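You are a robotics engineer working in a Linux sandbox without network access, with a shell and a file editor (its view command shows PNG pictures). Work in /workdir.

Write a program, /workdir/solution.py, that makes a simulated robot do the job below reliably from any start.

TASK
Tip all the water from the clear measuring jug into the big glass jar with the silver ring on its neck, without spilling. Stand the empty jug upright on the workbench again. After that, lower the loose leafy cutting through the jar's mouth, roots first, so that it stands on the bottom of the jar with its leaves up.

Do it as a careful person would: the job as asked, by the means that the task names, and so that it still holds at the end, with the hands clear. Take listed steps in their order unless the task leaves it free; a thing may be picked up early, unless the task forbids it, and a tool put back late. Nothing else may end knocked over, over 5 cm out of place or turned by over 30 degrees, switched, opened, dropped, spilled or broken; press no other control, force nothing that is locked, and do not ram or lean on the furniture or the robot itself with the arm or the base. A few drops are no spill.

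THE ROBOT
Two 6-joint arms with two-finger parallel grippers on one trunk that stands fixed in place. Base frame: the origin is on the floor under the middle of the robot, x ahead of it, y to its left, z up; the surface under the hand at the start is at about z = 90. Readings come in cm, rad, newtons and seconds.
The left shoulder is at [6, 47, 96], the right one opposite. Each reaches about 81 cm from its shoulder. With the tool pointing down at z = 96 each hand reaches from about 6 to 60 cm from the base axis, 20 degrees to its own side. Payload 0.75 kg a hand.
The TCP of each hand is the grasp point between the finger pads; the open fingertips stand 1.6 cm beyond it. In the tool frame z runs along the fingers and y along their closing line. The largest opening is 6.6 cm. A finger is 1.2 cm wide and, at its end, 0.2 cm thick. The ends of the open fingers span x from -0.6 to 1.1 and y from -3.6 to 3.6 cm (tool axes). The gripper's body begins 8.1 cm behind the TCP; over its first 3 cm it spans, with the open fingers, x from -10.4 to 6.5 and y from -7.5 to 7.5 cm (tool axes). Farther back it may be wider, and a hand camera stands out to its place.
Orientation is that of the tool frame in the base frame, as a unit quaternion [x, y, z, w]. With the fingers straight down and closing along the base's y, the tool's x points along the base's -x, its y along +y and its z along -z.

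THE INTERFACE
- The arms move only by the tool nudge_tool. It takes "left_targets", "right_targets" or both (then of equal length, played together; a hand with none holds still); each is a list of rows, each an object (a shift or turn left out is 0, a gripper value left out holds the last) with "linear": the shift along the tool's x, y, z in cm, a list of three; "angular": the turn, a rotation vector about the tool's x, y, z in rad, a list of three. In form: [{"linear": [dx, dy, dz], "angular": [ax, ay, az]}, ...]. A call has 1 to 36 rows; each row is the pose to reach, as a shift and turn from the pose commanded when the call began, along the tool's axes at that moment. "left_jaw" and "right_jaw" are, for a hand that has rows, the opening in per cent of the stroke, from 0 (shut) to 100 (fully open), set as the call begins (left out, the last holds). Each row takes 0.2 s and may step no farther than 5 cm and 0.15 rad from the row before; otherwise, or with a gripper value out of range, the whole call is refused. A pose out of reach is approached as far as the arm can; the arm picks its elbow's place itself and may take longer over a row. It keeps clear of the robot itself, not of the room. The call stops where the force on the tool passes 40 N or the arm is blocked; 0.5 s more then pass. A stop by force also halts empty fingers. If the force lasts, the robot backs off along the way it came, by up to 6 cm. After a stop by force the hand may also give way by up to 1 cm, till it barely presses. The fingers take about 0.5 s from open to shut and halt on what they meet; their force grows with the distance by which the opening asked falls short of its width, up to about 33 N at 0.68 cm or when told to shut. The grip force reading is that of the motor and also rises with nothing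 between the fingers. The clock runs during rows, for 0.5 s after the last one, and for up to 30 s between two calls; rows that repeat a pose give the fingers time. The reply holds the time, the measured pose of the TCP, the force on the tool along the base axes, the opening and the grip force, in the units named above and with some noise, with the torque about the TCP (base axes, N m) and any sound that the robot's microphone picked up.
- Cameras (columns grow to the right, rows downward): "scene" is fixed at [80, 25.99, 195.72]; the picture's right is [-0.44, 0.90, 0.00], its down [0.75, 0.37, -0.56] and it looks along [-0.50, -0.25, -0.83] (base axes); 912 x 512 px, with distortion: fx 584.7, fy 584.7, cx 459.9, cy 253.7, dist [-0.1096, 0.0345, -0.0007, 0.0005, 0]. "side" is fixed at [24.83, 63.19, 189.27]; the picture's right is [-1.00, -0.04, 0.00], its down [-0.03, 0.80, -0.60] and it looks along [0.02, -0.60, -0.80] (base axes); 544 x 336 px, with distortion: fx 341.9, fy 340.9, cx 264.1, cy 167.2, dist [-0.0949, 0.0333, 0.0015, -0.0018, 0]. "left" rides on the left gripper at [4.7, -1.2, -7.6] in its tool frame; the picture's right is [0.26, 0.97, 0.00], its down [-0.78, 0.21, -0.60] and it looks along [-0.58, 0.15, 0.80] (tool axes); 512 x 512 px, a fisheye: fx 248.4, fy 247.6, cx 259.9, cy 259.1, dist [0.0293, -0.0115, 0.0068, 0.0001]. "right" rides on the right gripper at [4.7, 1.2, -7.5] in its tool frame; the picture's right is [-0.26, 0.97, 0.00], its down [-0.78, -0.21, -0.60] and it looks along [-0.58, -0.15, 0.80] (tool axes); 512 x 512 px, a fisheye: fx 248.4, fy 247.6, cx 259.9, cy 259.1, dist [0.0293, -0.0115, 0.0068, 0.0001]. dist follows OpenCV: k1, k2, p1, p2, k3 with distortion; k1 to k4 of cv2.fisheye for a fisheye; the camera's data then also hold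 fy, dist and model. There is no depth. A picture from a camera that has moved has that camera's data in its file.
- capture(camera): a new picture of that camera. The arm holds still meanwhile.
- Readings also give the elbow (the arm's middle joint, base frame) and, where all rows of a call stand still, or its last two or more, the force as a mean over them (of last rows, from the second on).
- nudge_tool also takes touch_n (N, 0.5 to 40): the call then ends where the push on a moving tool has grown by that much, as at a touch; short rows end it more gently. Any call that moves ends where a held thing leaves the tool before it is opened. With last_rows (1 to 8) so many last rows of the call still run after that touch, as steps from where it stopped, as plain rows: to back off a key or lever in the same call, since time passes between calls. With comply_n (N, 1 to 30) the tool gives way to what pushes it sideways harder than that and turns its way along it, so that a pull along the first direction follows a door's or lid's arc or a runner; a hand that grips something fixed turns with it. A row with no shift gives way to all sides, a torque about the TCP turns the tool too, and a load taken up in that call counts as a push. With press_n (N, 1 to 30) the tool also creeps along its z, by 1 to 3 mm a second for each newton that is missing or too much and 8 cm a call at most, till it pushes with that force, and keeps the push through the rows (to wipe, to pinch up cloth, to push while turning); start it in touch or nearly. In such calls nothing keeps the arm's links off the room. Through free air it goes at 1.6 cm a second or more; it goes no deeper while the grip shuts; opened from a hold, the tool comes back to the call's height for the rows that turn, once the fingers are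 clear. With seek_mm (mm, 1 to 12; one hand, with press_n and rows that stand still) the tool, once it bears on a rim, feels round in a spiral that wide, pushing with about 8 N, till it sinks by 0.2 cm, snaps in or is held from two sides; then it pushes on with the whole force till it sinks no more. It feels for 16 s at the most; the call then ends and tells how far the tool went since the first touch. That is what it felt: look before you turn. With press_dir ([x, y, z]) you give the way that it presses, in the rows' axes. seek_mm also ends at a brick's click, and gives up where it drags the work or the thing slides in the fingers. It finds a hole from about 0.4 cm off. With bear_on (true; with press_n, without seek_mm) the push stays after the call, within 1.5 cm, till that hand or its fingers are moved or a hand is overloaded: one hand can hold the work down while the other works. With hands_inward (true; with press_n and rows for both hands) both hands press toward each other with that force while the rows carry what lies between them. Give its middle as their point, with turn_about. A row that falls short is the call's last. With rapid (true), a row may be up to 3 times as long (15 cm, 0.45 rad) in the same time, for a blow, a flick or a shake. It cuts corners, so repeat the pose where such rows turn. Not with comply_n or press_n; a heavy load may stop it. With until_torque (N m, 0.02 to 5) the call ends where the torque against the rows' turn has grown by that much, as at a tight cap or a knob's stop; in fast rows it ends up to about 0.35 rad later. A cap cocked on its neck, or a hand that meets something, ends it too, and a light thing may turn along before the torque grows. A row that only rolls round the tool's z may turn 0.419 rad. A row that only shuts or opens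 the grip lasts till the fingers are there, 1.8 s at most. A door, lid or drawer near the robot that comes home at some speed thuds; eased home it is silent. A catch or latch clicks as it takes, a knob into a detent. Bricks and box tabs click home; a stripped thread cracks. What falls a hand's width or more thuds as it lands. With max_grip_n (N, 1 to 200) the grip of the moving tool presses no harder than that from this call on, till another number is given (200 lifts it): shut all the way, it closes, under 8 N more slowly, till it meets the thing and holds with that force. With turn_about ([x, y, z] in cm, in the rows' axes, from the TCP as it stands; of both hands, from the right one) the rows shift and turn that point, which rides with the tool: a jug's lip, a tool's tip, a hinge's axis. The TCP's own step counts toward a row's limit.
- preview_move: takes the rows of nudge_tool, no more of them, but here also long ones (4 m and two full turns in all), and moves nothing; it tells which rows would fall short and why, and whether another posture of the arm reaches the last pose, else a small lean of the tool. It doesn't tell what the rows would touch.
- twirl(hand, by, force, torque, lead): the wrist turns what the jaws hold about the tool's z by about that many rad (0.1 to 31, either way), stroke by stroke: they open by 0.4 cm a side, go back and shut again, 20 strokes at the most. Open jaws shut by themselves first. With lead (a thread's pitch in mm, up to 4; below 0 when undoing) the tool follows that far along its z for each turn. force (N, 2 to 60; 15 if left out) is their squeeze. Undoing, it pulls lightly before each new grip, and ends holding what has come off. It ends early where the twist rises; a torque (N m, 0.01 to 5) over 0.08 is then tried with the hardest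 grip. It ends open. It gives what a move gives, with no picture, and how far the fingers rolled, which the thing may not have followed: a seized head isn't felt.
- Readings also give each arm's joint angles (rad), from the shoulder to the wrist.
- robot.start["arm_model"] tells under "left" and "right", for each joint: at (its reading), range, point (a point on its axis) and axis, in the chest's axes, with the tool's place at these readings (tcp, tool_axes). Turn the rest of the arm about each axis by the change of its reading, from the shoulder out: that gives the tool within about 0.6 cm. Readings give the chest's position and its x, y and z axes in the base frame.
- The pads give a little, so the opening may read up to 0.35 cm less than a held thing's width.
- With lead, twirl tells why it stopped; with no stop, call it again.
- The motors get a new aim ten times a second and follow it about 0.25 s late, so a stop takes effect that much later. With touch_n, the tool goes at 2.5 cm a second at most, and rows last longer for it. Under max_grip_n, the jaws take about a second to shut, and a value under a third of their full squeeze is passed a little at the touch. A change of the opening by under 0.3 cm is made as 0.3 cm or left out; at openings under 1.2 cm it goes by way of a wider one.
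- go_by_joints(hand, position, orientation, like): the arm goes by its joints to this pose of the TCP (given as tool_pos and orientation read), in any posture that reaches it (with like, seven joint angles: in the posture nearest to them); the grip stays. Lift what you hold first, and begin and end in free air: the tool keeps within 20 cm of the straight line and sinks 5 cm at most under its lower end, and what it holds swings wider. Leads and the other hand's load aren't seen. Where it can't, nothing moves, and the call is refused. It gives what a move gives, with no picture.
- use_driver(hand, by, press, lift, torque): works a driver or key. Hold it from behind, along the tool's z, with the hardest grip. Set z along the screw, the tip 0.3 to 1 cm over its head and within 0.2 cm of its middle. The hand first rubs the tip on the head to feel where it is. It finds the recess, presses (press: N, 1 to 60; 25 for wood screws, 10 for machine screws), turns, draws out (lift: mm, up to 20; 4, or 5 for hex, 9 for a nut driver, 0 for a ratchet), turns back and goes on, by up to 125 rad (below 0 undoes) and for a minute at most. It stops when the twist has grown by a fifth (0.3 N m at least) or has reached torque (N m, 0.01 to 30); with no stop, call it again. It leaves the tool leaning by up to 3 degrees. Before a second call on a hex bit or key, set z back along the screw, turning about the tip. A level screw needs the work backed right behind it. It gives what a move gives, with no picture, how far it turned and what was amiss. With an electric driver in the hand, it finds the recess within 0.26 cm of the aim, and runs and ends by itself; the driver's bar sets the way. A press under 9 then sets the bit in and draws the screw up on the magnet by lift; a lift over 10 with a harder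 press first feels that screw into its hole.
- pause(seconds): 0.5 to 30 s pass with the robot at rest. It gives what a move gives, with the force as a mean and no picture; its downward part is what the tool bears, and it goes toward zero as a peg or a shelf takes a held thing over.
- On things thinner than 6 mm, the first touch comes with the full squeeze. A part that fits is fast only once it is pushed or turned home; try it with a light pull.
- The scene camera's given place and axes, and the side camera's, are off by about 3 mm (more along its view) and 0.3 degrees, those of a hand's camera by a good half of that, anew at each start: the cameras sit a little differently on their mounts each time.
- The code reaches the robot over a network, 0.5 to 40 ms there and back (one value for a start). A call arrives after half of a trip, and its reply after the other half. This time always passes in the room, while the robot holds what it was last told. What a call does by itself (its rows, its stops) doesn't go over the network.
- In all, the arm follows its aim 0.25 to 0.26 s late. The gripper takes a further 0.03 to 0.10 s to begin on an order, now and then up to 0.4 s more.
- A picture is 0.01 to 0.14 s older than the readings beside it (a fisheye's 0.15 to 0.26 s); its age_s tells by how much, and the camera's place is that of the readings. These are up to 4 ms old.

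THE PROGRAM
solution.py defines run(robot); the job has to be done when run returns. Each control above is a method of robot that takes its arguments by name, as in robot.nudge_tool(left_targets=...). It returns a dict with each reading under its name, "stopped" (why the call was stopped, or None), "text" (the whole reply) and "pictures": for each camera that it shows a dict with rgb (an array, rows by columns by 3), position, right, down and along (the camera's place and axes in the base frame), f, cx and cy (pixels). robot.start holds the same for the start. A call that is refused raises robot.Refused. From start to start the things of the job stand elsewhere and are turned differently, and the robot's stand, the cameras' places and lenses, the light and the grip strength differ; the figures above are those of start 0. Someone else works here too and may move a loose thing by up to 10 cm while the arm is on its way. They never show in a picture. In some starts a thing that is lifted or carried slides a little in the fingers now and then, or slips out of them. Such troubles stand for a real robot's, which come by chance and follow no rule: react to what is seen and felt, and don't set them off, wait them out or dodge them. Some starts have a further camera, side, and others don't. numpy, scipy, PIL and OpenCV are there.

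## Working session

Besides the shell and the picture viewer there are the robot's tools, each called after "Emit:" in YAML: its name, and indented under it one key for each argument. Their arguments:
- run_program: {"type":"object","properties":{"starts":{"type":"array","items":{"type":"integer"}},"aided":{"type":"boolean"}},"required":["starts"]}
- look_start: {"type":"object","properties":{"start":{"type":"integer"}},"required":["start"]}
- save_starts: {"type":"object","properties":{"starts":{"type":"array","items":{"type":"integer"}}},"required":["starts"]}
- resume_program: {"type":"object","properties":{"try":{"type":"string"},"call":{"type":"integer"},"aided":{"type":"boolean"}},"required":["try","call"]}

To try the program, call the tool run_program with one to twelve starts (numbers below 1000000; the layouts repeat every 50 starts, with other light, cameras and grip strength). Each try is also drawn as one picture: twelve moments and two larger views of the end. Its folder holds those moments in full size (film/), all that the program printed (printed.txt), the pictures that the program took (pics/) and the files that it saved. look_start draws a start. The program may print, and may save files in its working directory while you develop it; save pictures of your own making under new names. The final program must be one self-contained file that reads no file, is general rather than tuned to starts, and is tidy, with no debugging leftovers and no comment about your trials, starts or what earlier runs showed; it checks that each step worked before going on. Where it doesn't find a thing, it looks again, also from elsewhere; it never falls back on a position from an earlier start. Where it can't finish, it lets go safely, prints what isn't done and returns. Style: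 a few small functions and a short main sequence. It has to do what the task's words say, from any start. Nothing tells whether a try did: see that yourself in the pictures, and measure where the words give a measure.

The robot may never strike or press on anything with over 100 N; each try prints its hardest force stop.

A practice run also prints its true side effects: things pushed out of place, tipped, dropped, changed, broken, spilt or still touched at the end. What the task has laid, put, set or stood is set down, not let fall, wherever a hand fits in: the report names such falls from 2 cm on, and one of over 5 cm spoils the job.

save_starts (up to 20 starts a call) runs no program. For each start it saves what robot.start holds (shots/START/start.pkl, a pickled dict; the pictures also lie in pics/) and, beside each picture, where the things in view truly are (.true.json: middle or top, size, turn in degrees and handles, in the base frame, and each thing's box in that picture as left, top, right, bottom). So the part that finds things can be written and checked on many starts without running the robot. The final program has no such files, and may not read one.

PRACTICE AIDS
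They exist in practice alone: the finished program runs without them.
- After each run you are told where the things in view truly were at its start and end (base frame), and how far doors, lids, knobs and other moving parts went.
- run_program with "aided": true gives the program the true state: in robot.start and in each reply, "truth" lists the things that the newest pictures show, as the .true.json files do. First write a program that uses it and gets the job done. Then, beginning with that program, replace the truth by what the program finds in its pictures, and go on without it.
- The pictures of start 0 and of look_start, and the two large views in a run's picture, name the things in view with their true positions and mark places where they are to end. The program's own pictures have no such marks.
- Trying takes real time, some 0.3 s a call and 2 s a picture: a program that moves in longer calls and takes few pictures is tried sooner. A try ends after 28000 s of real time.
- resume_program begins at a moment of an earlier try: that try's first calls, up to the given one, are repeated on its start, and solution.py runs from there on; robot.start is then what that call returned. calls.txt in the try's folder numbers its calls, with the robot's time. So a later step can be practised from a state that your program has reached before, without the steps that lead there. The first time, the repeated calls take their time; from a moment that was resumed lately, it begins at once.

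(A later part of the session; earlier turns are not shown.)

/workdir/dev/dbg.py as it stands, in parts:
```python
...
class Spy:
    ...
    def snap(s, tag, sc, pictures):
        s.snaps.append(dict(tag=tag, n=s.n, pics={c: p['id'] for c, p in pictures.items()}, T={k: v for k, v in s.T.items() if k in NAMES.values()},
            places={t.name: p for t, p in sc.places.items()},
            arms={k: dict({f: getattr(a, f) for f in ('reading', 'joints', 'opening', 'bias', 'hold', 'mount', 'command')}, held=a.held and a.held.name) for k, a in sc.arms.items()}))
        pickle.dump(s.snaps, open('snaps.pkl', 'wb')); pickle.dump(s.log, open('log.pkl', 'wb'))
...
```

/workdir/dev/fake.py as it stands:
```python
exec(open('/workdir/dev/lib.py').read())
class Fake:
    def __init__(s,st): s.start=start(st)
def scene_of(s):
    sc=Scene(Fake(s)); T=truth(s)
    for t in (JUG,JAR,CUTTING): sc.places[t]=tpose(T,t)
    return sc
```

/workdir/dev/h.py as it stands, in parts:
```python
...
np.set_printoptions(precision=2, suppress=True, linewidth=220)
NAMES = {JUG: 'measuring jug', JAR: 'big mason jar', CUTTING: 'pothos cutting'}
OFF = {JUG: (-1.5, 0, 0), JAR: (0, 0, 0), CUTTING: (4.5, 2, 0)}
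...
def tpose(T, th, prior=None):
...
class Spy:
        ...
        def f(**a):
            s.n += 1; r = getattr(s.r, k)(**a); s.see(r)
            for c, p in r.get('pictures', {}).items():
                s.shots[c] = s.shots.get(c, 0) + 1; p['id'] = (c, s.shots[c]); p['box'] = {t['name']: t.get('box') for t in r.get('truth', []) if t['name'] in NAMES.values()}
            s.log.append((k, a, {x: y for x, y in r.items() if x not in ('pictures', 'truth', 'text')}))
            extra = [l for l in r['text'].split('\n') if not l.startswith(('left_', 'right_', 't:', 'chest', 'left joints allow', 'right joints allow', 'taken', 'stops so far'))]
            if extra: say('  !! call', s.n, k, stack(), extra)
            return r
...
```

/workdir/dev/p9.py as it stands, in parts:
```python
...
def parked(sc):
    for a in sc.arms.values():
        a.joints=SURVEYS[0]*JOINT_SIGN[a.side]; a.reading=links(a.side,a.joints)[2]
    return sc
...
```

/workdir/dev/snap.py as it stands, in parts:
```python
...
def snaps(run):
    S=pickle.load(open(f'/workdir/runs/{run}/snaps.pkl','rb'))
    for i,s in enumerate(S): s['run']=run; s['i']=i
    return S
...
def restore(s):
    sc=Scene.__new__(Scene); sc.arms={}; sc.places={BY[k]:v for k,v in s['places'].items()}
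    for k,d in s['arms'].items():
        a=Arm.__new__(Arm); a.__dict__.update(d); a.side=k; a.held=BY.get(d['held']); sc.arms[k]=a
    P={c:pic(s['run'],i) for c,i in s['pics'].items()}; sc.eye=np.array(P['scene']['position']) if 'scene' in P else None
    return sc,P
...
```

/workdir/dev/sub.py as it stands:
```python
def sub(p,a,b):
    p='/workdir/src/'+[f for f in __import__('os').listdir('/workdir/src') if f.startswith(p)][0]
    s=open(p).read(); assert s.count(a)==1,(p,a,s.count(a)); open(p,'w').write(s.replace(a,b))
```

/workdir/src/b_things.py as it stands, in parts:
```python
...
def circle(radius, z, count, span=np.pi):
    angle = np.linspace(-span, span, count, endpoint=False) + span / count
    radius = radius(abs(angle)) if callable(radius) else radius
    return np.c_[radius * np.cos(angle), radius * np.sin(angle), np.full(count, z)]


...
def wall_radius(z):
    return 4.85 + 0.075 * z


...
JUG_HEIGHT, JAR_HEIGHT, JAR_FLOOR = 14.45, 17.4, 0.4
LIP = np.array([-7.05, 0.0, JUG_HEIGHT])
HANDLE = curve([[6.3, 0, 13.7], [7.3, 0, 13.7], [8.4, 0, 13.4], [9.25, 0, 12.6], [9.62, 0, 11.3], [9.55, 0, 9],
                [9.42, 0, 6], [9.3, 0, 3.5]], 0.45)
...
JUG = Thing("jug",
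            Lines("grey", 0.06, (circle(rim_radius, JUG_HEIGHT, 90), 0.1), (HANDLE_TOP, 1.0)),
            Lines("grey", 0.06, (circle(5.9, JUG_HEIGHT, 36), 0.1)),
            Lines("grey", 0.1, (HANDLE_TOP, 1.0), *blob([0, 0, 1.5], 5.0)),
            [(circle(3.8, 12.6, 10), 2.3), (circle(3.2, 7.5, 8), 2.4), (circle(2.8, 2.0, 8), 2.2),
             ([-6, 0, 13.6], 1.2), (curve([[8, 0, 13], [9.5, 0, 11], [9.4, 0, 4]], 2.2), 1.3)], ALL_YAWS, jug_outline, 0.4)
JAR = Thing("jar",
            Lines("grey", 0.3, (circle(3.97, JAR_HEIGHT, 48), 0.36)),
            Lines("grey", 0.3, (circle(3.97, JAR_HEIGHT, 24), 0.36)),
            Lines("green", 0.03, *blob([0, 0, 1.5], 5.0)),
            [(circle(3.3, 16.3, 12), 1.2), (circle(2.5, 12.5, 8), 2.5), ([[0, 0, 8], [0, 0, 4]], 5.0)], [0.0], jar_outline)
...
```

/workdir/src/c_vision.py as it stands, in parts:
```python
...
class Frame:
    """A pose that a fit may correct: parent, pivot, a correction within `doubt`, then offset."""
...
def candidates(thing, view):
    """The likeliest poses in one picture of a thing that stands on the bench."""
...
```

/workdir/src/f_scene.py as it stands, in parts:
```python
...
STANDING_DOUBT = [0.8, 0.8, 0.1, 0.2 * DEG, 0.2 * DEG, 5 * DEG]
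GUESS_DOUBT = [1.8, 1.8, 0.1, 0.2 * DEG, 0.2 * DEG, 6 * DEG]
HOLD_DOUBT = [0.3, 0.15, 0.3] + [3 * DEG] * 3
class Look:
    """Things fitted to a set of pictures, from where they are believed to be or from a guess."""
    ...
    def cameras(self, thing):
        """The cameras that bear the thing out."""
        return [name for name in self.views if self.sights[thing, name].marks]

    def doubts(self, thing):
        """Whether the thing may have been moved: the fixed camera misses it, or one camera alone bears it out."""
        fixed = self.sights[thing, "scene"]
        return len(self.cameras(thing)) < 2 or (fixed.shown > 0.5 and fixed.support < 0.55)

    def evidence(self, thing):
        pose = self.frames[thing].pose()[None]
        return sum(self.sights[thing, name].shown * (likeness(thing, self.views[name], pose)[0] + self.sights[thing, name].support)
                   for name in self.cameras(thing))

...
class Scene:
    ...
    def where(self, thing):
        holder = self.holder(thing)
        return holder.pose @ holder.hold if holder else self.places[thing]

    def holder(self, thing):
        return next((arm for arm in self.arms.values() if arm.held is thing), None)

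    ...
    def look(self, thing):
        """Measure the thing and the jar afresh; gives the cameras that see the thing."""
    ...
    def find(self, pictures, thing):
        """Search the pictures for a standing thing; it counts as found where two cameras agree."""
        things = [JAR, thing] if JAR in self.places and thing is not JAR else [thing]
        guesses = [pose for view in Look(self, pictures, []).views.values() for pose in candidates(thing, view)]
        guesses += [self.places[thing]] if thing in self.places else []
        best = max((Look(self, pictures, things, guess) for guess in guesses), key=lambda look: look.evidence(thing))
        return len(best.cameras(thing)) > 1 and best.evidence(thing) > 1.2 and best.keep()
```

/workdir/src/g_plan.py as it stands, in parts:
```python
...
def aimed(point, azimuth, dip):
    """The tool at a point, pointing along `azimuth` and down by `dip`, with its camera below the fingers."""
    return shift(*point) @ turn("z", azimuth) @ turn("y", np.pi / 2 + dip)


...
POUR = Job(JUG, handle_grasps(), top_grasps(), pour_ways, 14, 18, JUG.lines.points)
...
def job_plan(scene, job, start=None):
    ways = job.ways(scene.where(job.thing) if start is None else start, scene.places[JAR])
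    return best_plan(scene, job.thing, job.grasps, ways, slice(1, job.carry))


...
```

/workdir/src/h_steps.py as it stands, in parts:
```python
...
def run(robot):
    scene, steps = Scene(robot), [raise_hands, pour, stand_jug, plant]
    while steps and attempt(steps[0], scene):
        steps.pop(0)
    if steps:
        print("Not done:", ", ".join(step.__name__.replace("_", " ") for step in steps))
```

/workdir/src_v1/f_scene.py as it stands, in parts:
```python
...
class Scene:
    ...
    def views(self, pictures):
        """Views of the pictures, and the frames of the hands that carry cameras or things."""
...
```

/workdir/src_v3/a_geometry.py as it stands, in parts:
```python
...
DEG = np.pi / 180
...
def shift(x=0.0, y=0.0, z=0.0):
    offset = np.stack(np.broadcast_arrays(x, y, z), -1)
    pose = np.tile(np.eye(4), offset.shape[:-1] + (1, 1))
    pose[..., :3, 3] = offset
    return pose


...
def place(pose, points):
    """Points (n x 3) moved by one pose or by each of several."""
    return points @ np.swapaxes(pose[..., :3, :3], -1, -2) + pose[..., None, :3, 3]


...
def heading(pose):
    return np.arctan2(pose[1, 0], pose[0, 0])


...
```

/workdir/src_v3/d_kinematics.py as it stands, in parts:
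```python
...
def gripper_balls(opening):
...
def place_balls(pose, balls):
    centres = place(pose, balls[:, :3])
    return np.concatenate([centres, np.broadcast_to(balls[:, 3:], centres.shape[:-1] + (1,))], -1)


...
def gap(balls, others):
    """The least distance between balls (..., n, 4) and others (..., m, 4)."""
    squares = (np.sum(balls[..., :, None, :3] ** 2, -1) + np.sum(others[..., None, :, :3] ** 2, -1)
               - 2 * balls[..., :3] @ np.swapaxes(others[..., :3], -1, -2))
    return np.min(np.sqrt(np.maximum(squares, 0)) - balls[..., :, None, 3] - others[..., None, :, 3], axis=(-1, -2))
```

```bash
cd /workdir && cat > dev/c1.py <<'E'
exec(open('/workdir/dev/snap.py').read())
# clearance of the gripper balls to the jug's wall, by dip, depth, opening
wall=np.vstack([np.c_[circle(lambda a:wall_radius(z)+0*a,z,90),np.zeros(90)] for z in np.arange(0,14.4,.3)]+[np.c_[circle(rim_radius,JUG_HEIGHT,180),np.full(180,.22)]])
top=np.array([[x,y,z,.45] for x,_,z in HANDLE[:8] for y in(-.6,0,.6)])
for dip in range(5,56,10):
    row=[]
    for adv,op in (-0.9,3.1),(0.3,3.1),(0.3,2.1),(0.3,.95),(0.9,2.1),(0.9,.95):
        g=aimed((9.5,-0.6,min(9.7,10.9-dip/24)),np.pi/2,dip*DEG)@shift(z=adv)
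        B=place_balls(g,gripper_balls(op)); d=[gap(b[None],wall) for b in B]; i=int(np.argmin(d))
        row.append('%5.1f(%2d) t%4.1f'%(d[i],i,gap(B,top)))
    print(dip,*row,sep=' | ')
print(gripper_balls(2.1))
E
python dev/c1.py; grep -h "moved.*jug" runs/01[45]*/log.txt | head -0; for f in runs/01[45]*/log.txt; do echo $f $(grep -m1 "plan jug" $f | cut -c1-80) $(grep "moved.*jug" $f | sed 's/.*moved//; s/measuring jug//' | head -6 | tr '\n' ';' | cut -c1-300); done
```

```text
5 |   0.3( 9) t 2.4 |  -0.1( 9) t 2.2 |   0.3( 9) t 1.9 |   0.9( 9) t 1.7 |   0.2( 9) t 1.7 |   0.6(18) t 1.5
15 |   0.3( 9) t 2.3 |  -0.2( 9) t 1.9 |   0.3( 9) t 1.7 |   0.8(18) t 1.4 |   0.2( 9) t 1.4 |   0.3(18) t 1.3
25 |   0.2( 9) t 2.0 |  -0.2( 9) t 1.2 |   0.2(13) t 1.2 |   0.3(18) t 1.2 |  -0.2(18) t 0.8 |  -0.2(18) t 0.8
35 |  -0.2(13) t 1.5 |  -0.7(13) t 0.6 |  -0.6(18) t 0.6 |  -0.6(18) t 0.6 |  -0.9(18) t 0.3 |  -0.9(18) t 0.3
45 |  -0.8(13) t 0.7 |  -1.4(18) t 0.1 |  -1.4(18) t 0.1 |  -1.4(18) t 0.1 |  -1.8(18) t-0.0 |  -1.8(18) t-0.1
55 |  -1.2(13) t-0.1 |  -1.9(18) t-0.4 |  -1.9(18) t-0.4 |  -1.9(18) t-0.5 |  -2.5(18) t-0.4 |  -2.5(18) t-0.4
[[  0.4   -1.25   1.     0.7 ]
 [  0.4   -1.75  -0.3    1.1 ]
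 [  0.3   -2.25  -2.     1.7 ]
 [  1.4   -2.45  -4.3    1.7 ]
 [ -1.3   -2.45  -4.3    1.6 ]
 [  1.5   -3.65  -5.8    1.6 ]
 [ -1.5   -3.65  -5.8    1.6 ]
 [  0.4    1.25   1.     0.7 ]
 [  0.4    1.75  -0.3    1.1 ]
 [  0.3    2.25  -2.     1.7 ]
 [  1.4    2.45  -4.3    1.7 ]
 [ -1.3    2.45  -4.3    1.6 ]
 [  1.5    3.65  -5.8    1.6 ]
 [ -1.5    3.65  -5.8    1.6 ]
 [  0.    -6.    -8.3    2.5 ]
 [  0.    -3.    -8.3    2.5 ]
 [  0.     0.    -8.3    2.5 ]
 [  0.     3.    -8.3    2.5 ]
 [  0.     6.    -8.3    2.5 ]
 [  5.     0.    -7.8    2.  ]
 [ -5.     0.   -12.     2.  ]
 [ -8.5    0.   -11.5    3.2 ]
 [ -1.     0.   -12.     3.  ]
 [  0.     0.   -16.     3.5 ]
 [  0.     0.   -20.     3.6 ]]
runs/014_start0/log.txt plan jug 0.15 ('left', array([9.5 , 0.6 , 8.61]), 55, 76) 26 [28.4, 35.5, 97.2] 92.0 -> [29.4, 34.8, 97.2] 88.0 tilt 0; 27 [29.4, 34.8, 97.2] 88.0 -> [29.7, 35.3, 97.3] 91.0 tilt 0; 117 [28.4, 35.0, 97.7] 88.0 -> [28.7, 34.1, 97.8] 81.0 tilt 11; 118 [28.7, 34.1, 97.8] 81.0 -> [30.1, 33.0, 97.3] 80.0 tilt 0;
runs/014_start1/log.txt plan jug 0.12 ('left', array([ 9.5, -0.6, 9.7]), 5, -169)
runs/014_start29/log.txt plan jug 0.0 0 52 [38.4, 14.1, 97.2] -59.0 -> [38.6, 14.4, 97.3] -60.0 tilt 0;
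runs/014_start6/log.txt plan jug 0.36 ('left', array([ 9.5 , -0.6 , 9.03]), 45, -158) 28 [44.2, 21.7, 97.2] -69.0 -> [45.0, 22.7, 97.3] -62.0 tilt 0; 30 [45.0, 22.7, 97.2] -62.0 -> [45.3, 22.2, 97.2] -62.0 tilt 0; 122 [44.7, 21.5, 97.6] -70.0 -> [44.8, 21.4, 97.3] -70.0 tilt 0;
runs/014_start9/log.txt plan jug 0.78 ('left', array([9.5 , 0.6 , 9.03]), 45, 68) 35 [37.1, 33.8, 97.2] -5.0 -> [37.3, 33.6, 97.2] -5.0 tilt 0;
runs/015_start10/log.txt plan jug 0.48 ('left', array([ 9.5 , -0.6 , 8.61]), 55, -151) 25 [47.9, 29.1, 97.2] -128.0 -> [49.6, 28.8, 97.2] -123.0 tilt 0; 26 [49.6, 28.8, 97.2] -123.0 -> [49.9, 28.6, 97.2] -123.0 tilt 0; 30 [49.8, 28.5, 97.3] -123.0 -> [49.8, 28.2, 97.3] -124.0 tilt 1; 100 [34.1, -24.0, 11.5] 176.0 -> [57.3, -36.1, 4.8] -25.0 tilt 86;
runs/015_start11/log.txt plan jug 0.69 ('left', array([ 9.5 , -0.6 , 9.03]), 45, -160)
runs/015_start12/log.txt plan jug 0.52 ('left', array([ 9.5, -0.6, 9.7]), 5, -173) 123 [41.8, 23.1, 97.4] 180.0 -> [42.2, 23.2, 97.2] 180.0 tilt 0;
runs/015_start13/log.txt plan jug 0.68 ('left', array([9.5 , 0.6 , 9.44]), 35, 54) 29 [38.0, 30.2, 97.2] 6.0 -> [38.3, 30.1, 97.2] 7.0 tilt 0; 121 [38.7, 30.5, 97.8] 6.0 -> [38.9, 30.3, 97.2] -1.0 tilt 0;
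runs/015_start14/log.txt plan jug 0.46 ('left', array([9.5 , 0.6 , 8.61]), 55, 52) 27 [31.0, 36.7, 97.2] 75.0 -> [31.4, 36.6, 97.2] 71.0 tilt 0; 28 [31.4, 36.6, 97.2] 71.0 -> [31.7, 37.0, 97.2] 72.0 tilt 0;
runs/015_start2/log.txt plan jug 0.87 ('left', array([ 9.5, -0.6, 9.7]), 15, 171)
runs/015_start26/log.txt plan jug 0.0 0 127 [44.5, 15.8, 98.1] -176.0 -> [44.3, 15.9, 97.2] -175.0 tilt 0; 269 [43.9, 16.4, 97.3] -174.0 -> [44.2, 16.3, 97.2] -173.0 tilt 0;
runs/015_start3/log.txt plan jug 0.48 ('left', array([ 9.5 , -0.6 , 9.44]), 35, -157)
runs/015_start4/log.txt plan jug 0.66 ('left', array([ 9.5 , -0.6 , 9.44]), 35, -149) 28 [46.8, 26.9, 97.2] -91.0 -> [47.2, 26.9, 97.2] -89.0 tilt 0;
runs/015_start5/log.txt plan jug 0.93 ('left', array([ 9.5, -0.6, 9.7]), 15, 162)
runs/015_start7/log.txt plan jug 0.78 ('left', array([ 9.5, -0.6, 9.7]), 5, -178) 102 [37.4, 2.1, 118.9] 2.0 -> [39.1, 2.5, 117.0] -147.0 tilt 87; 103 [39.1, 2.5, 117.0] -147.0 -> [40.7, 3.4, 115.5] -164.0 tilt 81; 104 [40.7, 3.4, 115.5] -164.0 -> [40.2, 5.9, 117.0] -172.0 tilt 79; 105 [40.2, 5.9, 117.0] -172.0 -> [40.3, 9.3, 117.2] 176.0 tilt 77; 106 [40.3, 9.3, 117.2] 176
runs/015_start8/log.txt plan jug 0.3 ('left', array([ 9.5 , -0.6 , 9.03]), 45, -166) 26 [32.1, 33.5, 97.2] -158.0 -> [32.7, 33.2, 97.2] -157.0 tilt 0;
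```

```bash
cd /workdir && cat dev/p9.py; cat dev/p10.py | head -30
```

```text
exec(open('/workdir/dev/fake.py').read())
def parked(sc):
    for a in sc.arms.values():
        a.joints=SURVEYS[0]*JOINT_SIGN[a.side]; a.reading=links(a.side,a.joints)[2]
    return sc
def desc(sc,job,p):
    if not p.score: return 'NONE'
    return f'{p.score:.2f} {p.arm.side[0]} {"B" if p.grasp[0,3]<-5 else ""}dip {-np.arcsin(p.grasp[2,2])/DEG:.0f} e {ease_of(p.joints).min():.1f} fold {p.joints[:,2].min():.2f} j5 {p.joints[:,4].min():.1f} cl {Room(sc,p.arm.side,job.thing).clearance(p.joints,3).min():.1f}'
if __name__=='__main__':
  for s in range(30):
    sc=parked(scene_of(s)); print(s,' | '.join(desc(sc,job,job_plan(sc,job)) for job in (POUR,PLANT)))
__name__='x'
exec(open('/workdir/dev/p9.py').read())
def why(sc,job,n=3):
    ways=job.ways(sc.places[job.thing],sc.places[JAR]); G=job.grasps
    tools=np.array([w for _,w in ways])[:,None]@np.array([g for _,g in G])[:,None]
    tools=np.concatenate([tools[:,:,:1]@shift(z=-APPROACH),tools],2)
    for side in SHOULDER:
        room=Room(sc,side,but=job.thing); J=solve(side,tools); E=ease_of(J); e=E.min(-1)
        for w,g in list(zip(*np.unravel_index(np.argsort(-e,None),e.shape)))[:n]:
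            k=E[w,g].argmin(); cl=room.clearance(J[w,g],3.); load=place_balls(ways[w][1],job.thing.balls)
            print(side,'tw %.0f'%(ways[w][0]*15/DEG),'g',G[g][1][:3,3],'dip %.0f'%(-np.arcsin(G[g][1][2,2])/DEG),'ease %.2f at %d'%(e[w,g],k),J[w,g,k],'clear %.1f at %d'%(cl.min(),cl.argmin()),'load %.1f'%room.around(load[1:job.carry]).min())
for s in map(int,sys.argv[1:]): print(s); why(parked(scene_of(s)),POUR)
```

```bash
cd /workdir && cat > dev/p11.py <<'E'
__name__='x'
exec(open('/workdir/dev/p9.py').read())
for s in range(30):
    sc=parked(scene_of(s)); row=[]
    for dip in range(5,56,10):
        G=[(0,g) for c,g in POUR.grasps if abs(-np.arcsin(g[2,2])/DEG-dip)<1]
        p=job_plan(sc,POUR._replace(grasps=G)); row.append('%.2f'%p.score)
    j=sc.places[JUG]
    print(s,*row,j[:2,3].round(),round(heading(j)/DEG))
E
python dev/p11.py
```

```text
0 0.00 0.00 0.00 0.00 0.00 0.18 [28. 34.] 92
1 0.16 0.00 0.00 0.02 0.00 0.00 [48. 29.] -170
2 0.62 0.90 0.53 0.58 0.95 0.69 [42. 25.] 155
3 0.00 0.00 0.17 0.45 0.20 0.00 [30. 21.] -82
4 0.00 0.00 0.48 0.75 0.32 0.01 [47. 28.] -92
5 0.99 0.99 0.78 0.74 0.97 0.96 [38. 26.] 170
6 0.00 0.00 0.00 0.00 0.37 0.17 [44. 23.] -69
7 1.00 0.63 0.22 0.48 0.72 0.25 [35. 24.] -178
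8 0.00 0.00 0.00 0.06 0.42 0.05 [33. 34.] -158
9 0.00 0.00 0.16 0.77 0.92 0.92 [36. 34.] -5
10 0.00 0.00 0.00 0.00 0.35 0.77 [49. 30.] -128
11 0.00 0.00 0.08 0.75 0.89 0.82 [33. 36.] -55
12 0.51 0.13 0.09 0.32 0.05 0.00 [44. 23.] 180
13 0.00 0.00 0.04 0.69 0.72 0.37 [37. 30.] 6
14 0.00 0.00 0.00 0.02 0.41 0.92 [31. 35.] 75
15 0.00 0.00 0.00 0.51 0.29 0.10 [39. 24.] 14
16 0.55 0.20 0.09 0.68 0.50 0.06 [34. 15.] 179
17 0.00 0.02 0.23 0.88 0.91 0.90 [33. 34.] -63
18 0.00 0.00 0.00 0.00 0.35 0.96 [42. 28.] 80
19 0.00 0.00 0.02 0.42 0.35 0.04 [42. 34.] -21
20 0.23 0.64 0.68 0.69 0.86 0.94 [34. 32.] 100
21 0.96 0.96 0.67 0.65 0.61 0.80 [30. 27.] 115
22 0.96 0.55 0.16 0.50 0.69 0.25 [50. 26.] 167
23 0.00 0.00 0.03 0.63 0.91 0.42 [35. 15.] 13
24 0.15 0.58 0.62 0.63 0.74 0.44 [33. 32.] 100
25 0.98 0.81 0.76 0.72 0.95 0.75 [38. 15.] 92
26 0.00 0.00 0.00 0.00 0.00 0.00 [46. 26.] -176
27 0.46 0.29 0.25 0.64 1.00 0.99 [40. 30.] -150
28 0.00 0.00 0.16 0.89 0.89 0.89 [36. 37.] -48
29 0.00 0.00 0.00 0.00 0.00 0.00 [38. 15.] -59
```

```bash
cd /workdir && rm -rf src_v4 && cp -r src src_v4 && cat dev/ev.py && cat > /tmp/e1.py <<'E'
import sys; sys.path.insert(0,'/workdir/dev')
from sub import sub
sub('f','''HOLD_DOUBT = [0.3, 0.15, 0.3] + [3 * DEG] * 3
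''','''HOLD_DOUBT = [0.3, 0.15, 0.3] + [3 * DEG] * 3
SLID_DOUBT = [0.9, 0.3, 0.9, 4 * DEG, 8 * DEG, 4 * DEG]
''')
sub('f','''            arm = scene.holder(thing)
            if guess is not None and thing is things[-1]:
                self.frames[thing] = Frame(guess, GUESS_DOUBT)
            elif arm:
                self.frames[thing] = Frame(np.eye(4), HOLD_DOUBT, self.hands[arm.side], arm.hold)
            else:
                self.frames[thing] = Frame(scene.places[thing], STANDING_DOUBT)
''','''            arm, guessed = scene.holder(thing), guess is not None and thing is things[-1]
            pose = guess if guessed else scene.where(thing)
            if arm:
                self.frames[thing] = Frame(np.eye(4), SLID_DOUBT if guessed else HOLD_DOUBT, self.hands[arm.side],
                                           inv(arm.pose) @ pose)
            else:
                self.frames[thing] = Frame(pose, GUESS_DOUBT if guessed else STANDING_DOUBT)
''')
sub('f','''        if any([self.find(pictures, other) for other in (JAR, thing) if look.doubts(other) and not self.holder(other)]):
''','''        if any([self.find(pictures, other) for other in (JAR, thing) if look.doubts(other)]):
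''')
sub('f','''        """Search the pictures for a standing thing; it counts as found where two cameras agree."""
        things = [JAR, thing] if JAR in self.places and thing is not JAR else [thing]
        guesses = [pose for view in Look(self, pictures, []).views.values() for pose in candidates(thing, view)]
        guesses += [self.places[thing]] if thing in self.places else []
''','''        """Search for a thing on the bench, or below where it was held; it counts as found where two cameras agree."""
        things = [JAR, thing] if JAR in self.places and thing is not JAR else [thing]
        if self.holder(thing):
            guesses = shift(z=-np.arange(0, 7, 2)) @ self.where(thing)
        else:
            guesses = [pose for view in Look(self, pictures, []).views.values() for pose in candidates(thing, view)]
            guesses += [self.places[thing]] if thing in self.places else []
''')
E
python /tmp/e1.py
cat > dev/ev2.py <<'E'
exec(open('/workdir/dev/snap.py').read())
# held snaps: doubts and the slid search
from multiprocessing import Pool
def one(run):
    out=[]
    for s in snaps(run):
        sc,P=restore(s)
        for a in sc.arms.values():
            th=a.held
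            if not th or NAMES[th] not in s['T']: continue
            L=Look(sc,P,[JAR,th]); tr=tpose(s['T'],th,sc.where(th)); tj=tpose(s['T'],JAR)[:3,3]; pt=(LIP if th is JUG else np.zeros(3))[None]
            err=lambda L:norm(place(L.frames[th].pose(),pt)[0]-L.frames[JAR].pose()[:3,3]-place(tr,pt)[0]+tj)
            if L.doubts(th) or err(L)>1:
                G=[Look(sc,P,[JAR,th],g) for g in shift(z=-np.arange(0,7,2))@sc.where(th)]
                out.append(f"{run[4:]} {s['i']} {s['tag']} {th.name} d{int(L.doubts(th))} "+' '.join(f'{x.support:.2f}*{x.shown:.1f}' for (t,c),x in L.sights.items() if t is th)+' | '+' '.join(f'{len(l.cameras(th))}c ev{l.evidence(th):.1f} e{err(l):.1f};' for l in [L]+G))
            else: out.append(None)
    return out
runs=sorted(f.split('/')[-2] for a in sys.argv[1:] for f in _g.glob(f'/workdir/runs/{a}*/snaps.pkl'))
with Pool(2) as p: R=sum(p.map(one,runs,1),[])
print(len(R)); print('\n'.join(r for r in R if r))
E
time python dev/ev2.py 014 015
```

```text
# offline evaluation: replays looks; held things carry estimates on from look to look
exec(open('/workdir/dev/snap.py').read())
from multiprocessing import Pool
def thing_of(s):
    t=s['tag']
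    if 'survey' in t: return None
    for a in s['arms'].values():
        if a['held']: return BY[a['held']]
    return CUTTING if t.startswith('plant') else JUG if t.startswith('pour') else None
def one(run):
    out=[]; prev=None
    for s in snaps(run):
        th=thing_of(s)
        if th is None: prev=None; continue
        sc,P=restore(s); arm=sc.holder(th)
        if prev and (arm or not prev.holder(th)) and th in prev.places and (arm or norm(prev.places[th][:3,3]-sc.places[th][:3,3])<2):
            for k,a in sc.arms.items(): a.bias=prev.arms[k].bias
            sc.places=dict(prev.places)
            if arm and prev.holder(th): arm.hold=prev.holder(th).hold
        before=sc.where(th); t=time.time(); L=Look(sc,P,[JAR,th]).keep(); t=time.time()-t; prev=sc
        est=L.frames[th].pose(); jar=L.frames[JAR].pose()[:3,3]; tj=tpose(s['T'],JAR)[:3,3]
        own=arm.side if arm else min(sc.arms,key=lambda k:norm(sc.arms[k].reading[:3,3]-est[:3,3]-[0,0,12]))
        tr=tpose(s['T'],th,(before if th is JUG else est) if arm else None); pt=(LIP if th is JUG and arm else np.zeros(3))[None]
        rel=place(tr,pt)[0]-tj; err=place(est,pt)[0]-jar-rel
        oth='left' if own=='right' else 'right'
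        out.append(dict(run=run,i=s['i'],th=th.name,held=bool(arm),near=norm(rel[:2])<11,err=err,rot=vec(inv(tr)@est)[3:],tilt=lean(tr)/DEG,t=t,sup=[(L.sights[th,c].support,L.sights[th,c].shown) for c in (own,oth,'scene')],jar=[(L.sights[JAR,c].support,L.sights[JAR,c].shown) for c in (own,oth,'scene')]))
    return out
def report(R,worst=6):
    for th in ('jug','cutting'):
        for held,near in ((False,None),(True,False),(True,True)):
            X=[r for r in R if r['th']==th and r['held']==held and near in (None,r['near'])]
            if not X: continue
            e=np.array([r['err'] for r in X]); S=np.array([r['sup'] for r in X])
            print(th,'held' if held else 'standing','near' if near else '',len(X),'xy',np.percentile(norm(e[:,:2],axis=1),[50,90,100]),'z',np.percentile(e[:,2],[0,50,100]),'sup',*[np.percentile(S[S[:,k,1]>.2,k,0],[0,10,50]) for k in range(3)],'t %.1f'%np.mean([r['t'] for r in X]))
    for r in sorted([r for r in R if r['held'] and r['near']],key=lambda r:-norm(r['err'][:2]))[:worst]: print(line_of(r))
def line_of(r): return f"{r['run']} {r['i']} {r['th']} {r['held']} tilt {r['tilt']:.0f} err {r['err']} rot {r['rot'].round()} "+' '.join('%.2f*%.1f'%x for x in r['sup'])+' J '+' '.join('%.2f*%.1f'%x for x in r['jar'])
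if __name__=='__main__':
    runs=sorted(f.split('/')[-2] for a in sys.argv[1:] for f in _g.glob(f'/workdir/runs/{a}*/snaps.pkl'))
    with Pool(2) as p: R=sum(p.map(one,runs,1),[])
    pickle.dump(R,open('/workdir/dev/ev.pkl','wb')); report(R)
333
start0 8 pour jug d1 0.25*0.8 0.92*0.2 0.73*0.9 | 2c ev0.7 e2.4; 3c ev1.8 e0.5; 3c ev1.8 e0.5; 3c ev1.6 e0.7; 2c ev1.0 e4.6;
start0 21 plant>fetch cutting d0 0.92*1.0 0.34*0.1 0.99*0.6 | 2c ev2.3 e1.0; 2c ev2.3 e0.8; 2c ev2.3 e0.7; 2c ev2.3 e1.4; 2c ev2.0 e2.0;
start1 16 pour jug d1 0.44*0.6 0.93*0.2 0.53*0.8 | 3c ev0.6 e0.4; 3c ev0.6 e0.4; 2c ev0.3 e0.6; 1c ev0.2 e4.2; 1c ev0.3 e6.4;
start1 18 stand_jug>set_down jug d0 0.84*0.9 0.96*0.2 0.88*1.0 | 3c ev2.5 e1.5; 3c ev2.5 e1.6; 3c ev2.5 e2.1; 3c ev2.5 e1.6; 3c ev2.3 e1.6;
start1 24 plant>fetch cutting d0 0.79*1.0 0.89*0.9 1.00*0.4 | 3c ev3.0 e1.8; 3c ev3.0 e2.0; 3c ev3.0 e2.1; 3c ev2.9 e1.9; 2c ev2.3 e2.8;
start29 12 pour>fetch jug d0 0.73*0.5 0.62*0.3 0.52*0.6 | 3c ev0.9 e2.4; 3c ev0.9 e2.6; 3c ev1.0 e4.7; 2c ev0.3 e2.1; 0c ev0.0 e4.3;
start29 17 pour jug d1 0.55*0.8 0.80*0.2 0.75*0.8 | 3c ev1.2 e0.5; 3c ev1.3 e0.4; 3c ev1.4 e0.4; 3c ev1.3 e0.1; 2c ev1.1 e0.5;
start29 18 pour jug d1 0.54*0.8 0.83*0.2 0.64*0.8 | 3c ev1.0 e0.3; 3c ev0.9 e0.4; 3c ev1.1 e0.2; 3c ev0.9 e1.3; 2c ev0.4 e4.3;
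start29 19 pour jug d0 0.86*0.7 0.71*0.2 0.59*0.8 | 3c ev1.3 e1.1; 3c ev1.3 e0.8; 2c ev1.2 e0.8; 1c ev0.7 e2.5; 1c ev0.6 e3.6;
start29 29 plant>fetch cutting d0 0.94*0.4 0.56*0.9 0.99*0.4 | 3c ev1.9 e1.2; 3c ev1.9 e1.3; 3c ev1.9 e1.3; 3c ev1.5 e2.4; 3c ev1.4 e2.8;
start29 32 plant>fetch cutting d0 0.92*0.6 0.90*0.7 1.00*0.4 | 3c ev2.2 e1.4; 3c ev2.2 e1.4; 3c ev2.2 e1.4; 3c ev2.2 e1.4; 3c ev2.1 e1.4;
start29 35 plant cutting d1 0.47*0.5 0.75*0.9 1.00*0.4 | 3c ev1.9 e0.6; 3c ev1.9 e0.8; 3c ev1.9 e0.8; 3c ev1.9 e0.9; 2c ev1.4 e2.2;
start29 36 plant>set_down cutting d0 0.82*0.5 0.38*0.7 0.80*0.4 | 2c ev0.9 e1.1; 3c ev1.5 e0.7; 3c ev1.6 e0.9; 2c ev0.9 e2.0; 2c ev0.8 e4.2;
start6 11 pour jug d1 0.49*0.7 0.89*0.3 0.67*0.8 | 3c ev1.0 e0.5; 3c ev1.1 e0.6; 2c ev0.8 e2.3; 2c ev0.5 e3.7; 1c ev0.4 e5.6;
start6 12 pour jug d1 0.52*0.6 0.84*0.3 0.54*0.9 | 3c ev0.7 e0.4; 3c ev0.8 e0.3; 3c ev0.7 e1.6; 1c ev0.3 e3.7; 1c ev0.3 e6.0;
start9 26 plant>fetch cutting d0 0.90*0.5 1.00*0.6 0.89*1.0 | 3c ev2.9 e1.6; 3c ev2.9 e2.1; 3c ev2.8 e1.9; 3c ev2.8 e1.9; 3c ev2.2 e1.8;
start9 27 plant>fetch cutting d0 0.92*0.4 1.00*0.6 0.00*0.0 | 2c ev1.1 e1.3; 2c ev1.2 e1.7; 2c ev1.1 e1.0; 2c ev1.1 e2.7; 1c ev0.1 e6.4;
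start10 4 pour>fetch jug d1 0.36*0.9 0.25*0.3 0.47*0.8 | 1c ev0.3 e4.5; 2c ev1.3 e0.9; 2c ev1.6 e1.0; 2c ev1.3 e1.6; 2c ev1.5 e2.1;
start10 5 pour>fetch jug d1 0.54*0.9 0.42*0.3 0.27*0.9 | 2c ev0.7 e2.5; 3c ev2.3 e0.7; 2c ev1.0 e2.7; 2c ev0.9 e2.3; 1c ev0.8 e5.1;
start11 15 stand_jug>set_down jug d1 0.53*0.6 0.83*0.3 0.77*0.5 | 3c ev0.7 e0.9; 3c ev1.1 e0.4; 2c ev0.5 e1.8; 3c ev0.7 e1.0; 3c ev0.7 e1.4;
start12 4 pour>fetch jug d0 0.84*0.8 0.83*0.2 0.54*0.9 | 3c ev1.4 e1.6; 3c ev1.4 e1.3; 3c ev1.4 e1.2; 3c ev1.4 e1.6; 2c ev1.1 e4.0;
start12 15 stand_jug>set_down jug d0 0.94*0.7 0.82*0.2 0.76*1.0 | 3c ev2.5 e2.1; 3c ev2.5 e2.0; 3c ev2.5 e2.3; 3c ev2.7 e2.3; 2c ev0.7 e2.1;
start12 21 plant>fetch cutting d0 0.98*1.0 0.83*1.0 1.00*0.4 | 3c ev3.4 e1.4; 3c ev3.4 e1.4; 3c ev3.4 e1.6; 3c ev3.4 e1.2; 3c ev3.3 e2.1;
start13 4 pour>fetch jug d0 0.59*0.5 0.79*0.2 0.70*0.9 | 3c ev1.3 e1.5; 3c ev0.9 e2.4; 3c ev1.5 e0.3; 3c ev1.5 e0.3; 3c ev1.4 e0.2;
start14 26 plant cutting d0 0.96*0.9 0.99*0.9 1.00*0.7 | 3c ev3.7 e5.4; 3c ev3.7 e5.5; 3c ev3.7 e5.5; 3c ev3.7 e5.5; 3c ev2.8 e3.9;
start14 27 let_go cutting d0 0.94*0.9 0.96*0.9 1.00*0.6 | 3c ev3.6 e1.9; 3c ev3.7 e2.0; 3c ev3.7 e2.0; 3c ev3.7 e2.0; 2c ev2.1 e2.0;
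start14 28 let_go>set_down cutting d0 0.91*0.9 0.86*0.9 1.00*0.7 | 3c ev3.6 e3.4; 3c ev3.7 e3.3; 3c ev3.7 e3.3; 3c ev3.7 e3.2; 3c ev3.8 e3.4;
start14 38 plant cutting d0 0.93*1.0 0.71*0.8 0.97*0.6 | 3c ev3.1 e1.8; 3c ev3.2 e1.7; 3c ev3.1 e1.8; 3c ev3.1 e1.8; 3c ev3.1 e1.8;
start2 6 pour>fetch jug d0 0.60*0.7 0.50*0.3 0.78*1.0 | 3c ev1.6 e1.1; 2c ev1.3 e2.2; 2c ev1.2 e2.5; 2c ev1.3 e2.6; 2c ev1.2 e3.0;
start2 15 stand_jug>set_down jug d1 0.52*0.7 0.77*0.3 0.69*1.0 | 3c ev1.7 e1.3; 3c ev2.2 e0.7; 3c ev2.3 e0.8; 3c ev2.2 e1.0; 2c ev1.2 e2.5;
start2 21 plant>fetch cutting d0 0.86*0.9 0.81*1.0 1.00*0.4 | 3c ev3.0 e1.0; 3c ev3.0 e1.0; 3c ev3.0 e1.2; 3c ev2.8 e2.1; 3c ev2.7 e3.0;
start26 25 pour jug d1 0.49*0.6 0.67*0.8 0.71*0.2 | 3c ev0.9 e0.2; 3c ev0.9 e0.6; 3c ev0.8 e0.5; 1c ev0.3 e1.4; 1c ev0.2 e4.6;
start26 40 plant>fetch cutting d0 0.95*1.0 0.89*0.9 0.93*0.4 | 3c ev3.3 e2.9; 3c ev3.3 e3.0; 3c ev3.3 e2.9; 3c ev3.3 e2.8; 3c ev3.2 e2.9;
start3 4 pour>fetch jug d0 0.57*0.9 0.86*0.3 0.44*0.7 | 3c ev1.8 e1.1; 3c ev1.9 e1.3; 3c ev1.8 e0.3; 1c ev1.1 e3.9; 1c ev1.2 e6.8;
start3 21 plant>fetch cutting d0 0.89*1.0 0.78*1.0 1.00*0.5 | 3c ev3.6 e1.4; 3c ev3.6 e1.3; 3c ev3.6 e1.3; 2c ev3.0 e1.8; 3c ev3.6 e1.3;
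start4 21 plant>fetch cutting d0 0.87*0.7 0.49*0.9 0.94*0.4 | 3c ev2.3 e1.8; 3c ev2.2 e1.8; 3c ev2.2 e1.9; 3c ev2.3 e1.8; 3c ev2.3 e2.0;
start4 24 plant>fetch cutting d0 0.97*0.9 1.00*0.6 1.00*0.4 | 3c ev2.8 e1.2; 3c ev2.8 e1.0; 3c ev2.8 e1.1; 3c ev2.1 e3.6; 2c ev1.4 e4.3;
start5 21 plant>fetch cutting d0 0.77*1.0 0.27*0.5 1.00*0.3 | 2c ev1.9 e2.3; 2c ev1.9 e2.5; 2c ev1.9 e2.3; 2c ev1.9 e2.1; 2c ev1.7 e1.8;
start7 12 pour jug d1 0.47*0.5 0.97*0.2 0.64*0.7 | 3c ev0.7 e0.8; 3c ev0.7 e0.8; 3c ev0.8 e0.4; 1c ev0.3 e4.1; 1c ev0.2 e6.1;
start7 13 pour jug d1 0.50*0.5 0.86*0.2 0.55*0.7 | 3c ev0.7 e0.4; 3c ev0.7 e0.3; 2c ev0.4 e2.9; 1c ev0.5 e4.2; 1c ev0.3 e8.5;
start7 14 pour jug d1 0.46*0.5 0.67*0.2 0.70*0.8 | 3c ev0.9 e0.8; 3c ev0.9 e0.8; 3c ev1.0 e0.7; 1c ev0.5 e2.8; 1c ev0.3 e3.8;
start8 4 pour>fetch jug d0 0.83*1.0 0.77*0.3 0.79*0.9 | 3c ev2.6 e1.3; 3c ev2.6 e1.3; 3c ev2.7 e1.5; 3c ev2.6 e1.9; 3c ev2.1 e3.2;
start8 5 pour>fetch jug d0 0.88*0.9 0.87*0.3 0.67*0.8 | 3c ev2.5 e1.3; 3c ev2.5 e0.6; 3c ev2.5 e1.4; 3c ev2.4 e1.8; 3c ev1.7 e4.6;
real	3m57.663s
user	7m20.848s
sys	0m21.080s
```

```bash
cd /workdir && python - <<'E'
exec(open('/workdir/dev/snap.py').read())
for r in ('015_start2','015_start3','015_start4'):
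    s=snaps(r)[0]
    for k,t in s['T'].items(): print(r,k,{a:b for a,b in t.items() if a not in('name','box')})
E
```

```text
015_start2 measuring jug {'centre': [40.3, 26.0, 97.2], 'size': [17.3, 12.0, 14.5], 'yaw': 155.0, 'tilt': 0, 'foot_top_z': [90.0, 104.5], 'handles': [[33.0, 29.4, 98.0]]}
015_start2 big mason jar {'centre': [35.1, 1.1, 98.7], 'size': [9.8, 9.8, 17.4], 'yaw': 119.0, 'tilt': 0, 'foot_top_z': [90.0, 107.4]}
015_start2 pothos cutting {'centre': [39.2, -17.2, 103.9], 'size': [15.9, 10.2, 27.8], 'yaw': 134.0, 'tilt': 0, 'foot_top_z': [90.0, 117.8]}
015_start3 measuring jug {'centre': [30.6, 19.7, 97.2], 'size': [17.3, 12.0, 14.5], 'yaw': -82.0, 'tilt': 0, 'foot_top_z': [90.0, 104.5], 'handles': [[31.8, 11.7, 98.0]]}
015_start3 big mason jar {'centre': [40.7, -2.7, 98.7], 'size': [9.8, 9.8, 17.4], 'yaw': -111.0, 'tilt': 0, 'foot_top_z': [90.0, 107.4]}
015_start3 pothos cutting {'centre': [33.5, -18.7, 103.9], 'size': [15.9, 10.2, 27.8], 'yaw': -19.0, 'tilt': 0, 'foot_top_z': [90.0, 117.8]}
015_start4 measuring jug {'centre': [46.6, 26.8, 97.2], 'size': [17.3, 12.0, 14.5], 'yaw': -92.0, 'tilt': 0, 'foot_top_z': [90.0, 104.5], 'handles': [[46.4, 18.8, 98.0]]}
015_start4 big mason jar {'centre': [40.5, -2.7, 98.7], 'size': [9.8, 9.8, 17.4], 'yaw': 100.0, 'tilt': 0, 'foot_top_z': [90.0, 107.4]}
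015_start4 pothos cutting {'centre': [41.1, -38.7, 103.9], 'size': [15.9, 10.2, 27.8], 'yaw': 164.0, 'tilt': 0, 'foot_top_z': [90.0, 117.8]}
```

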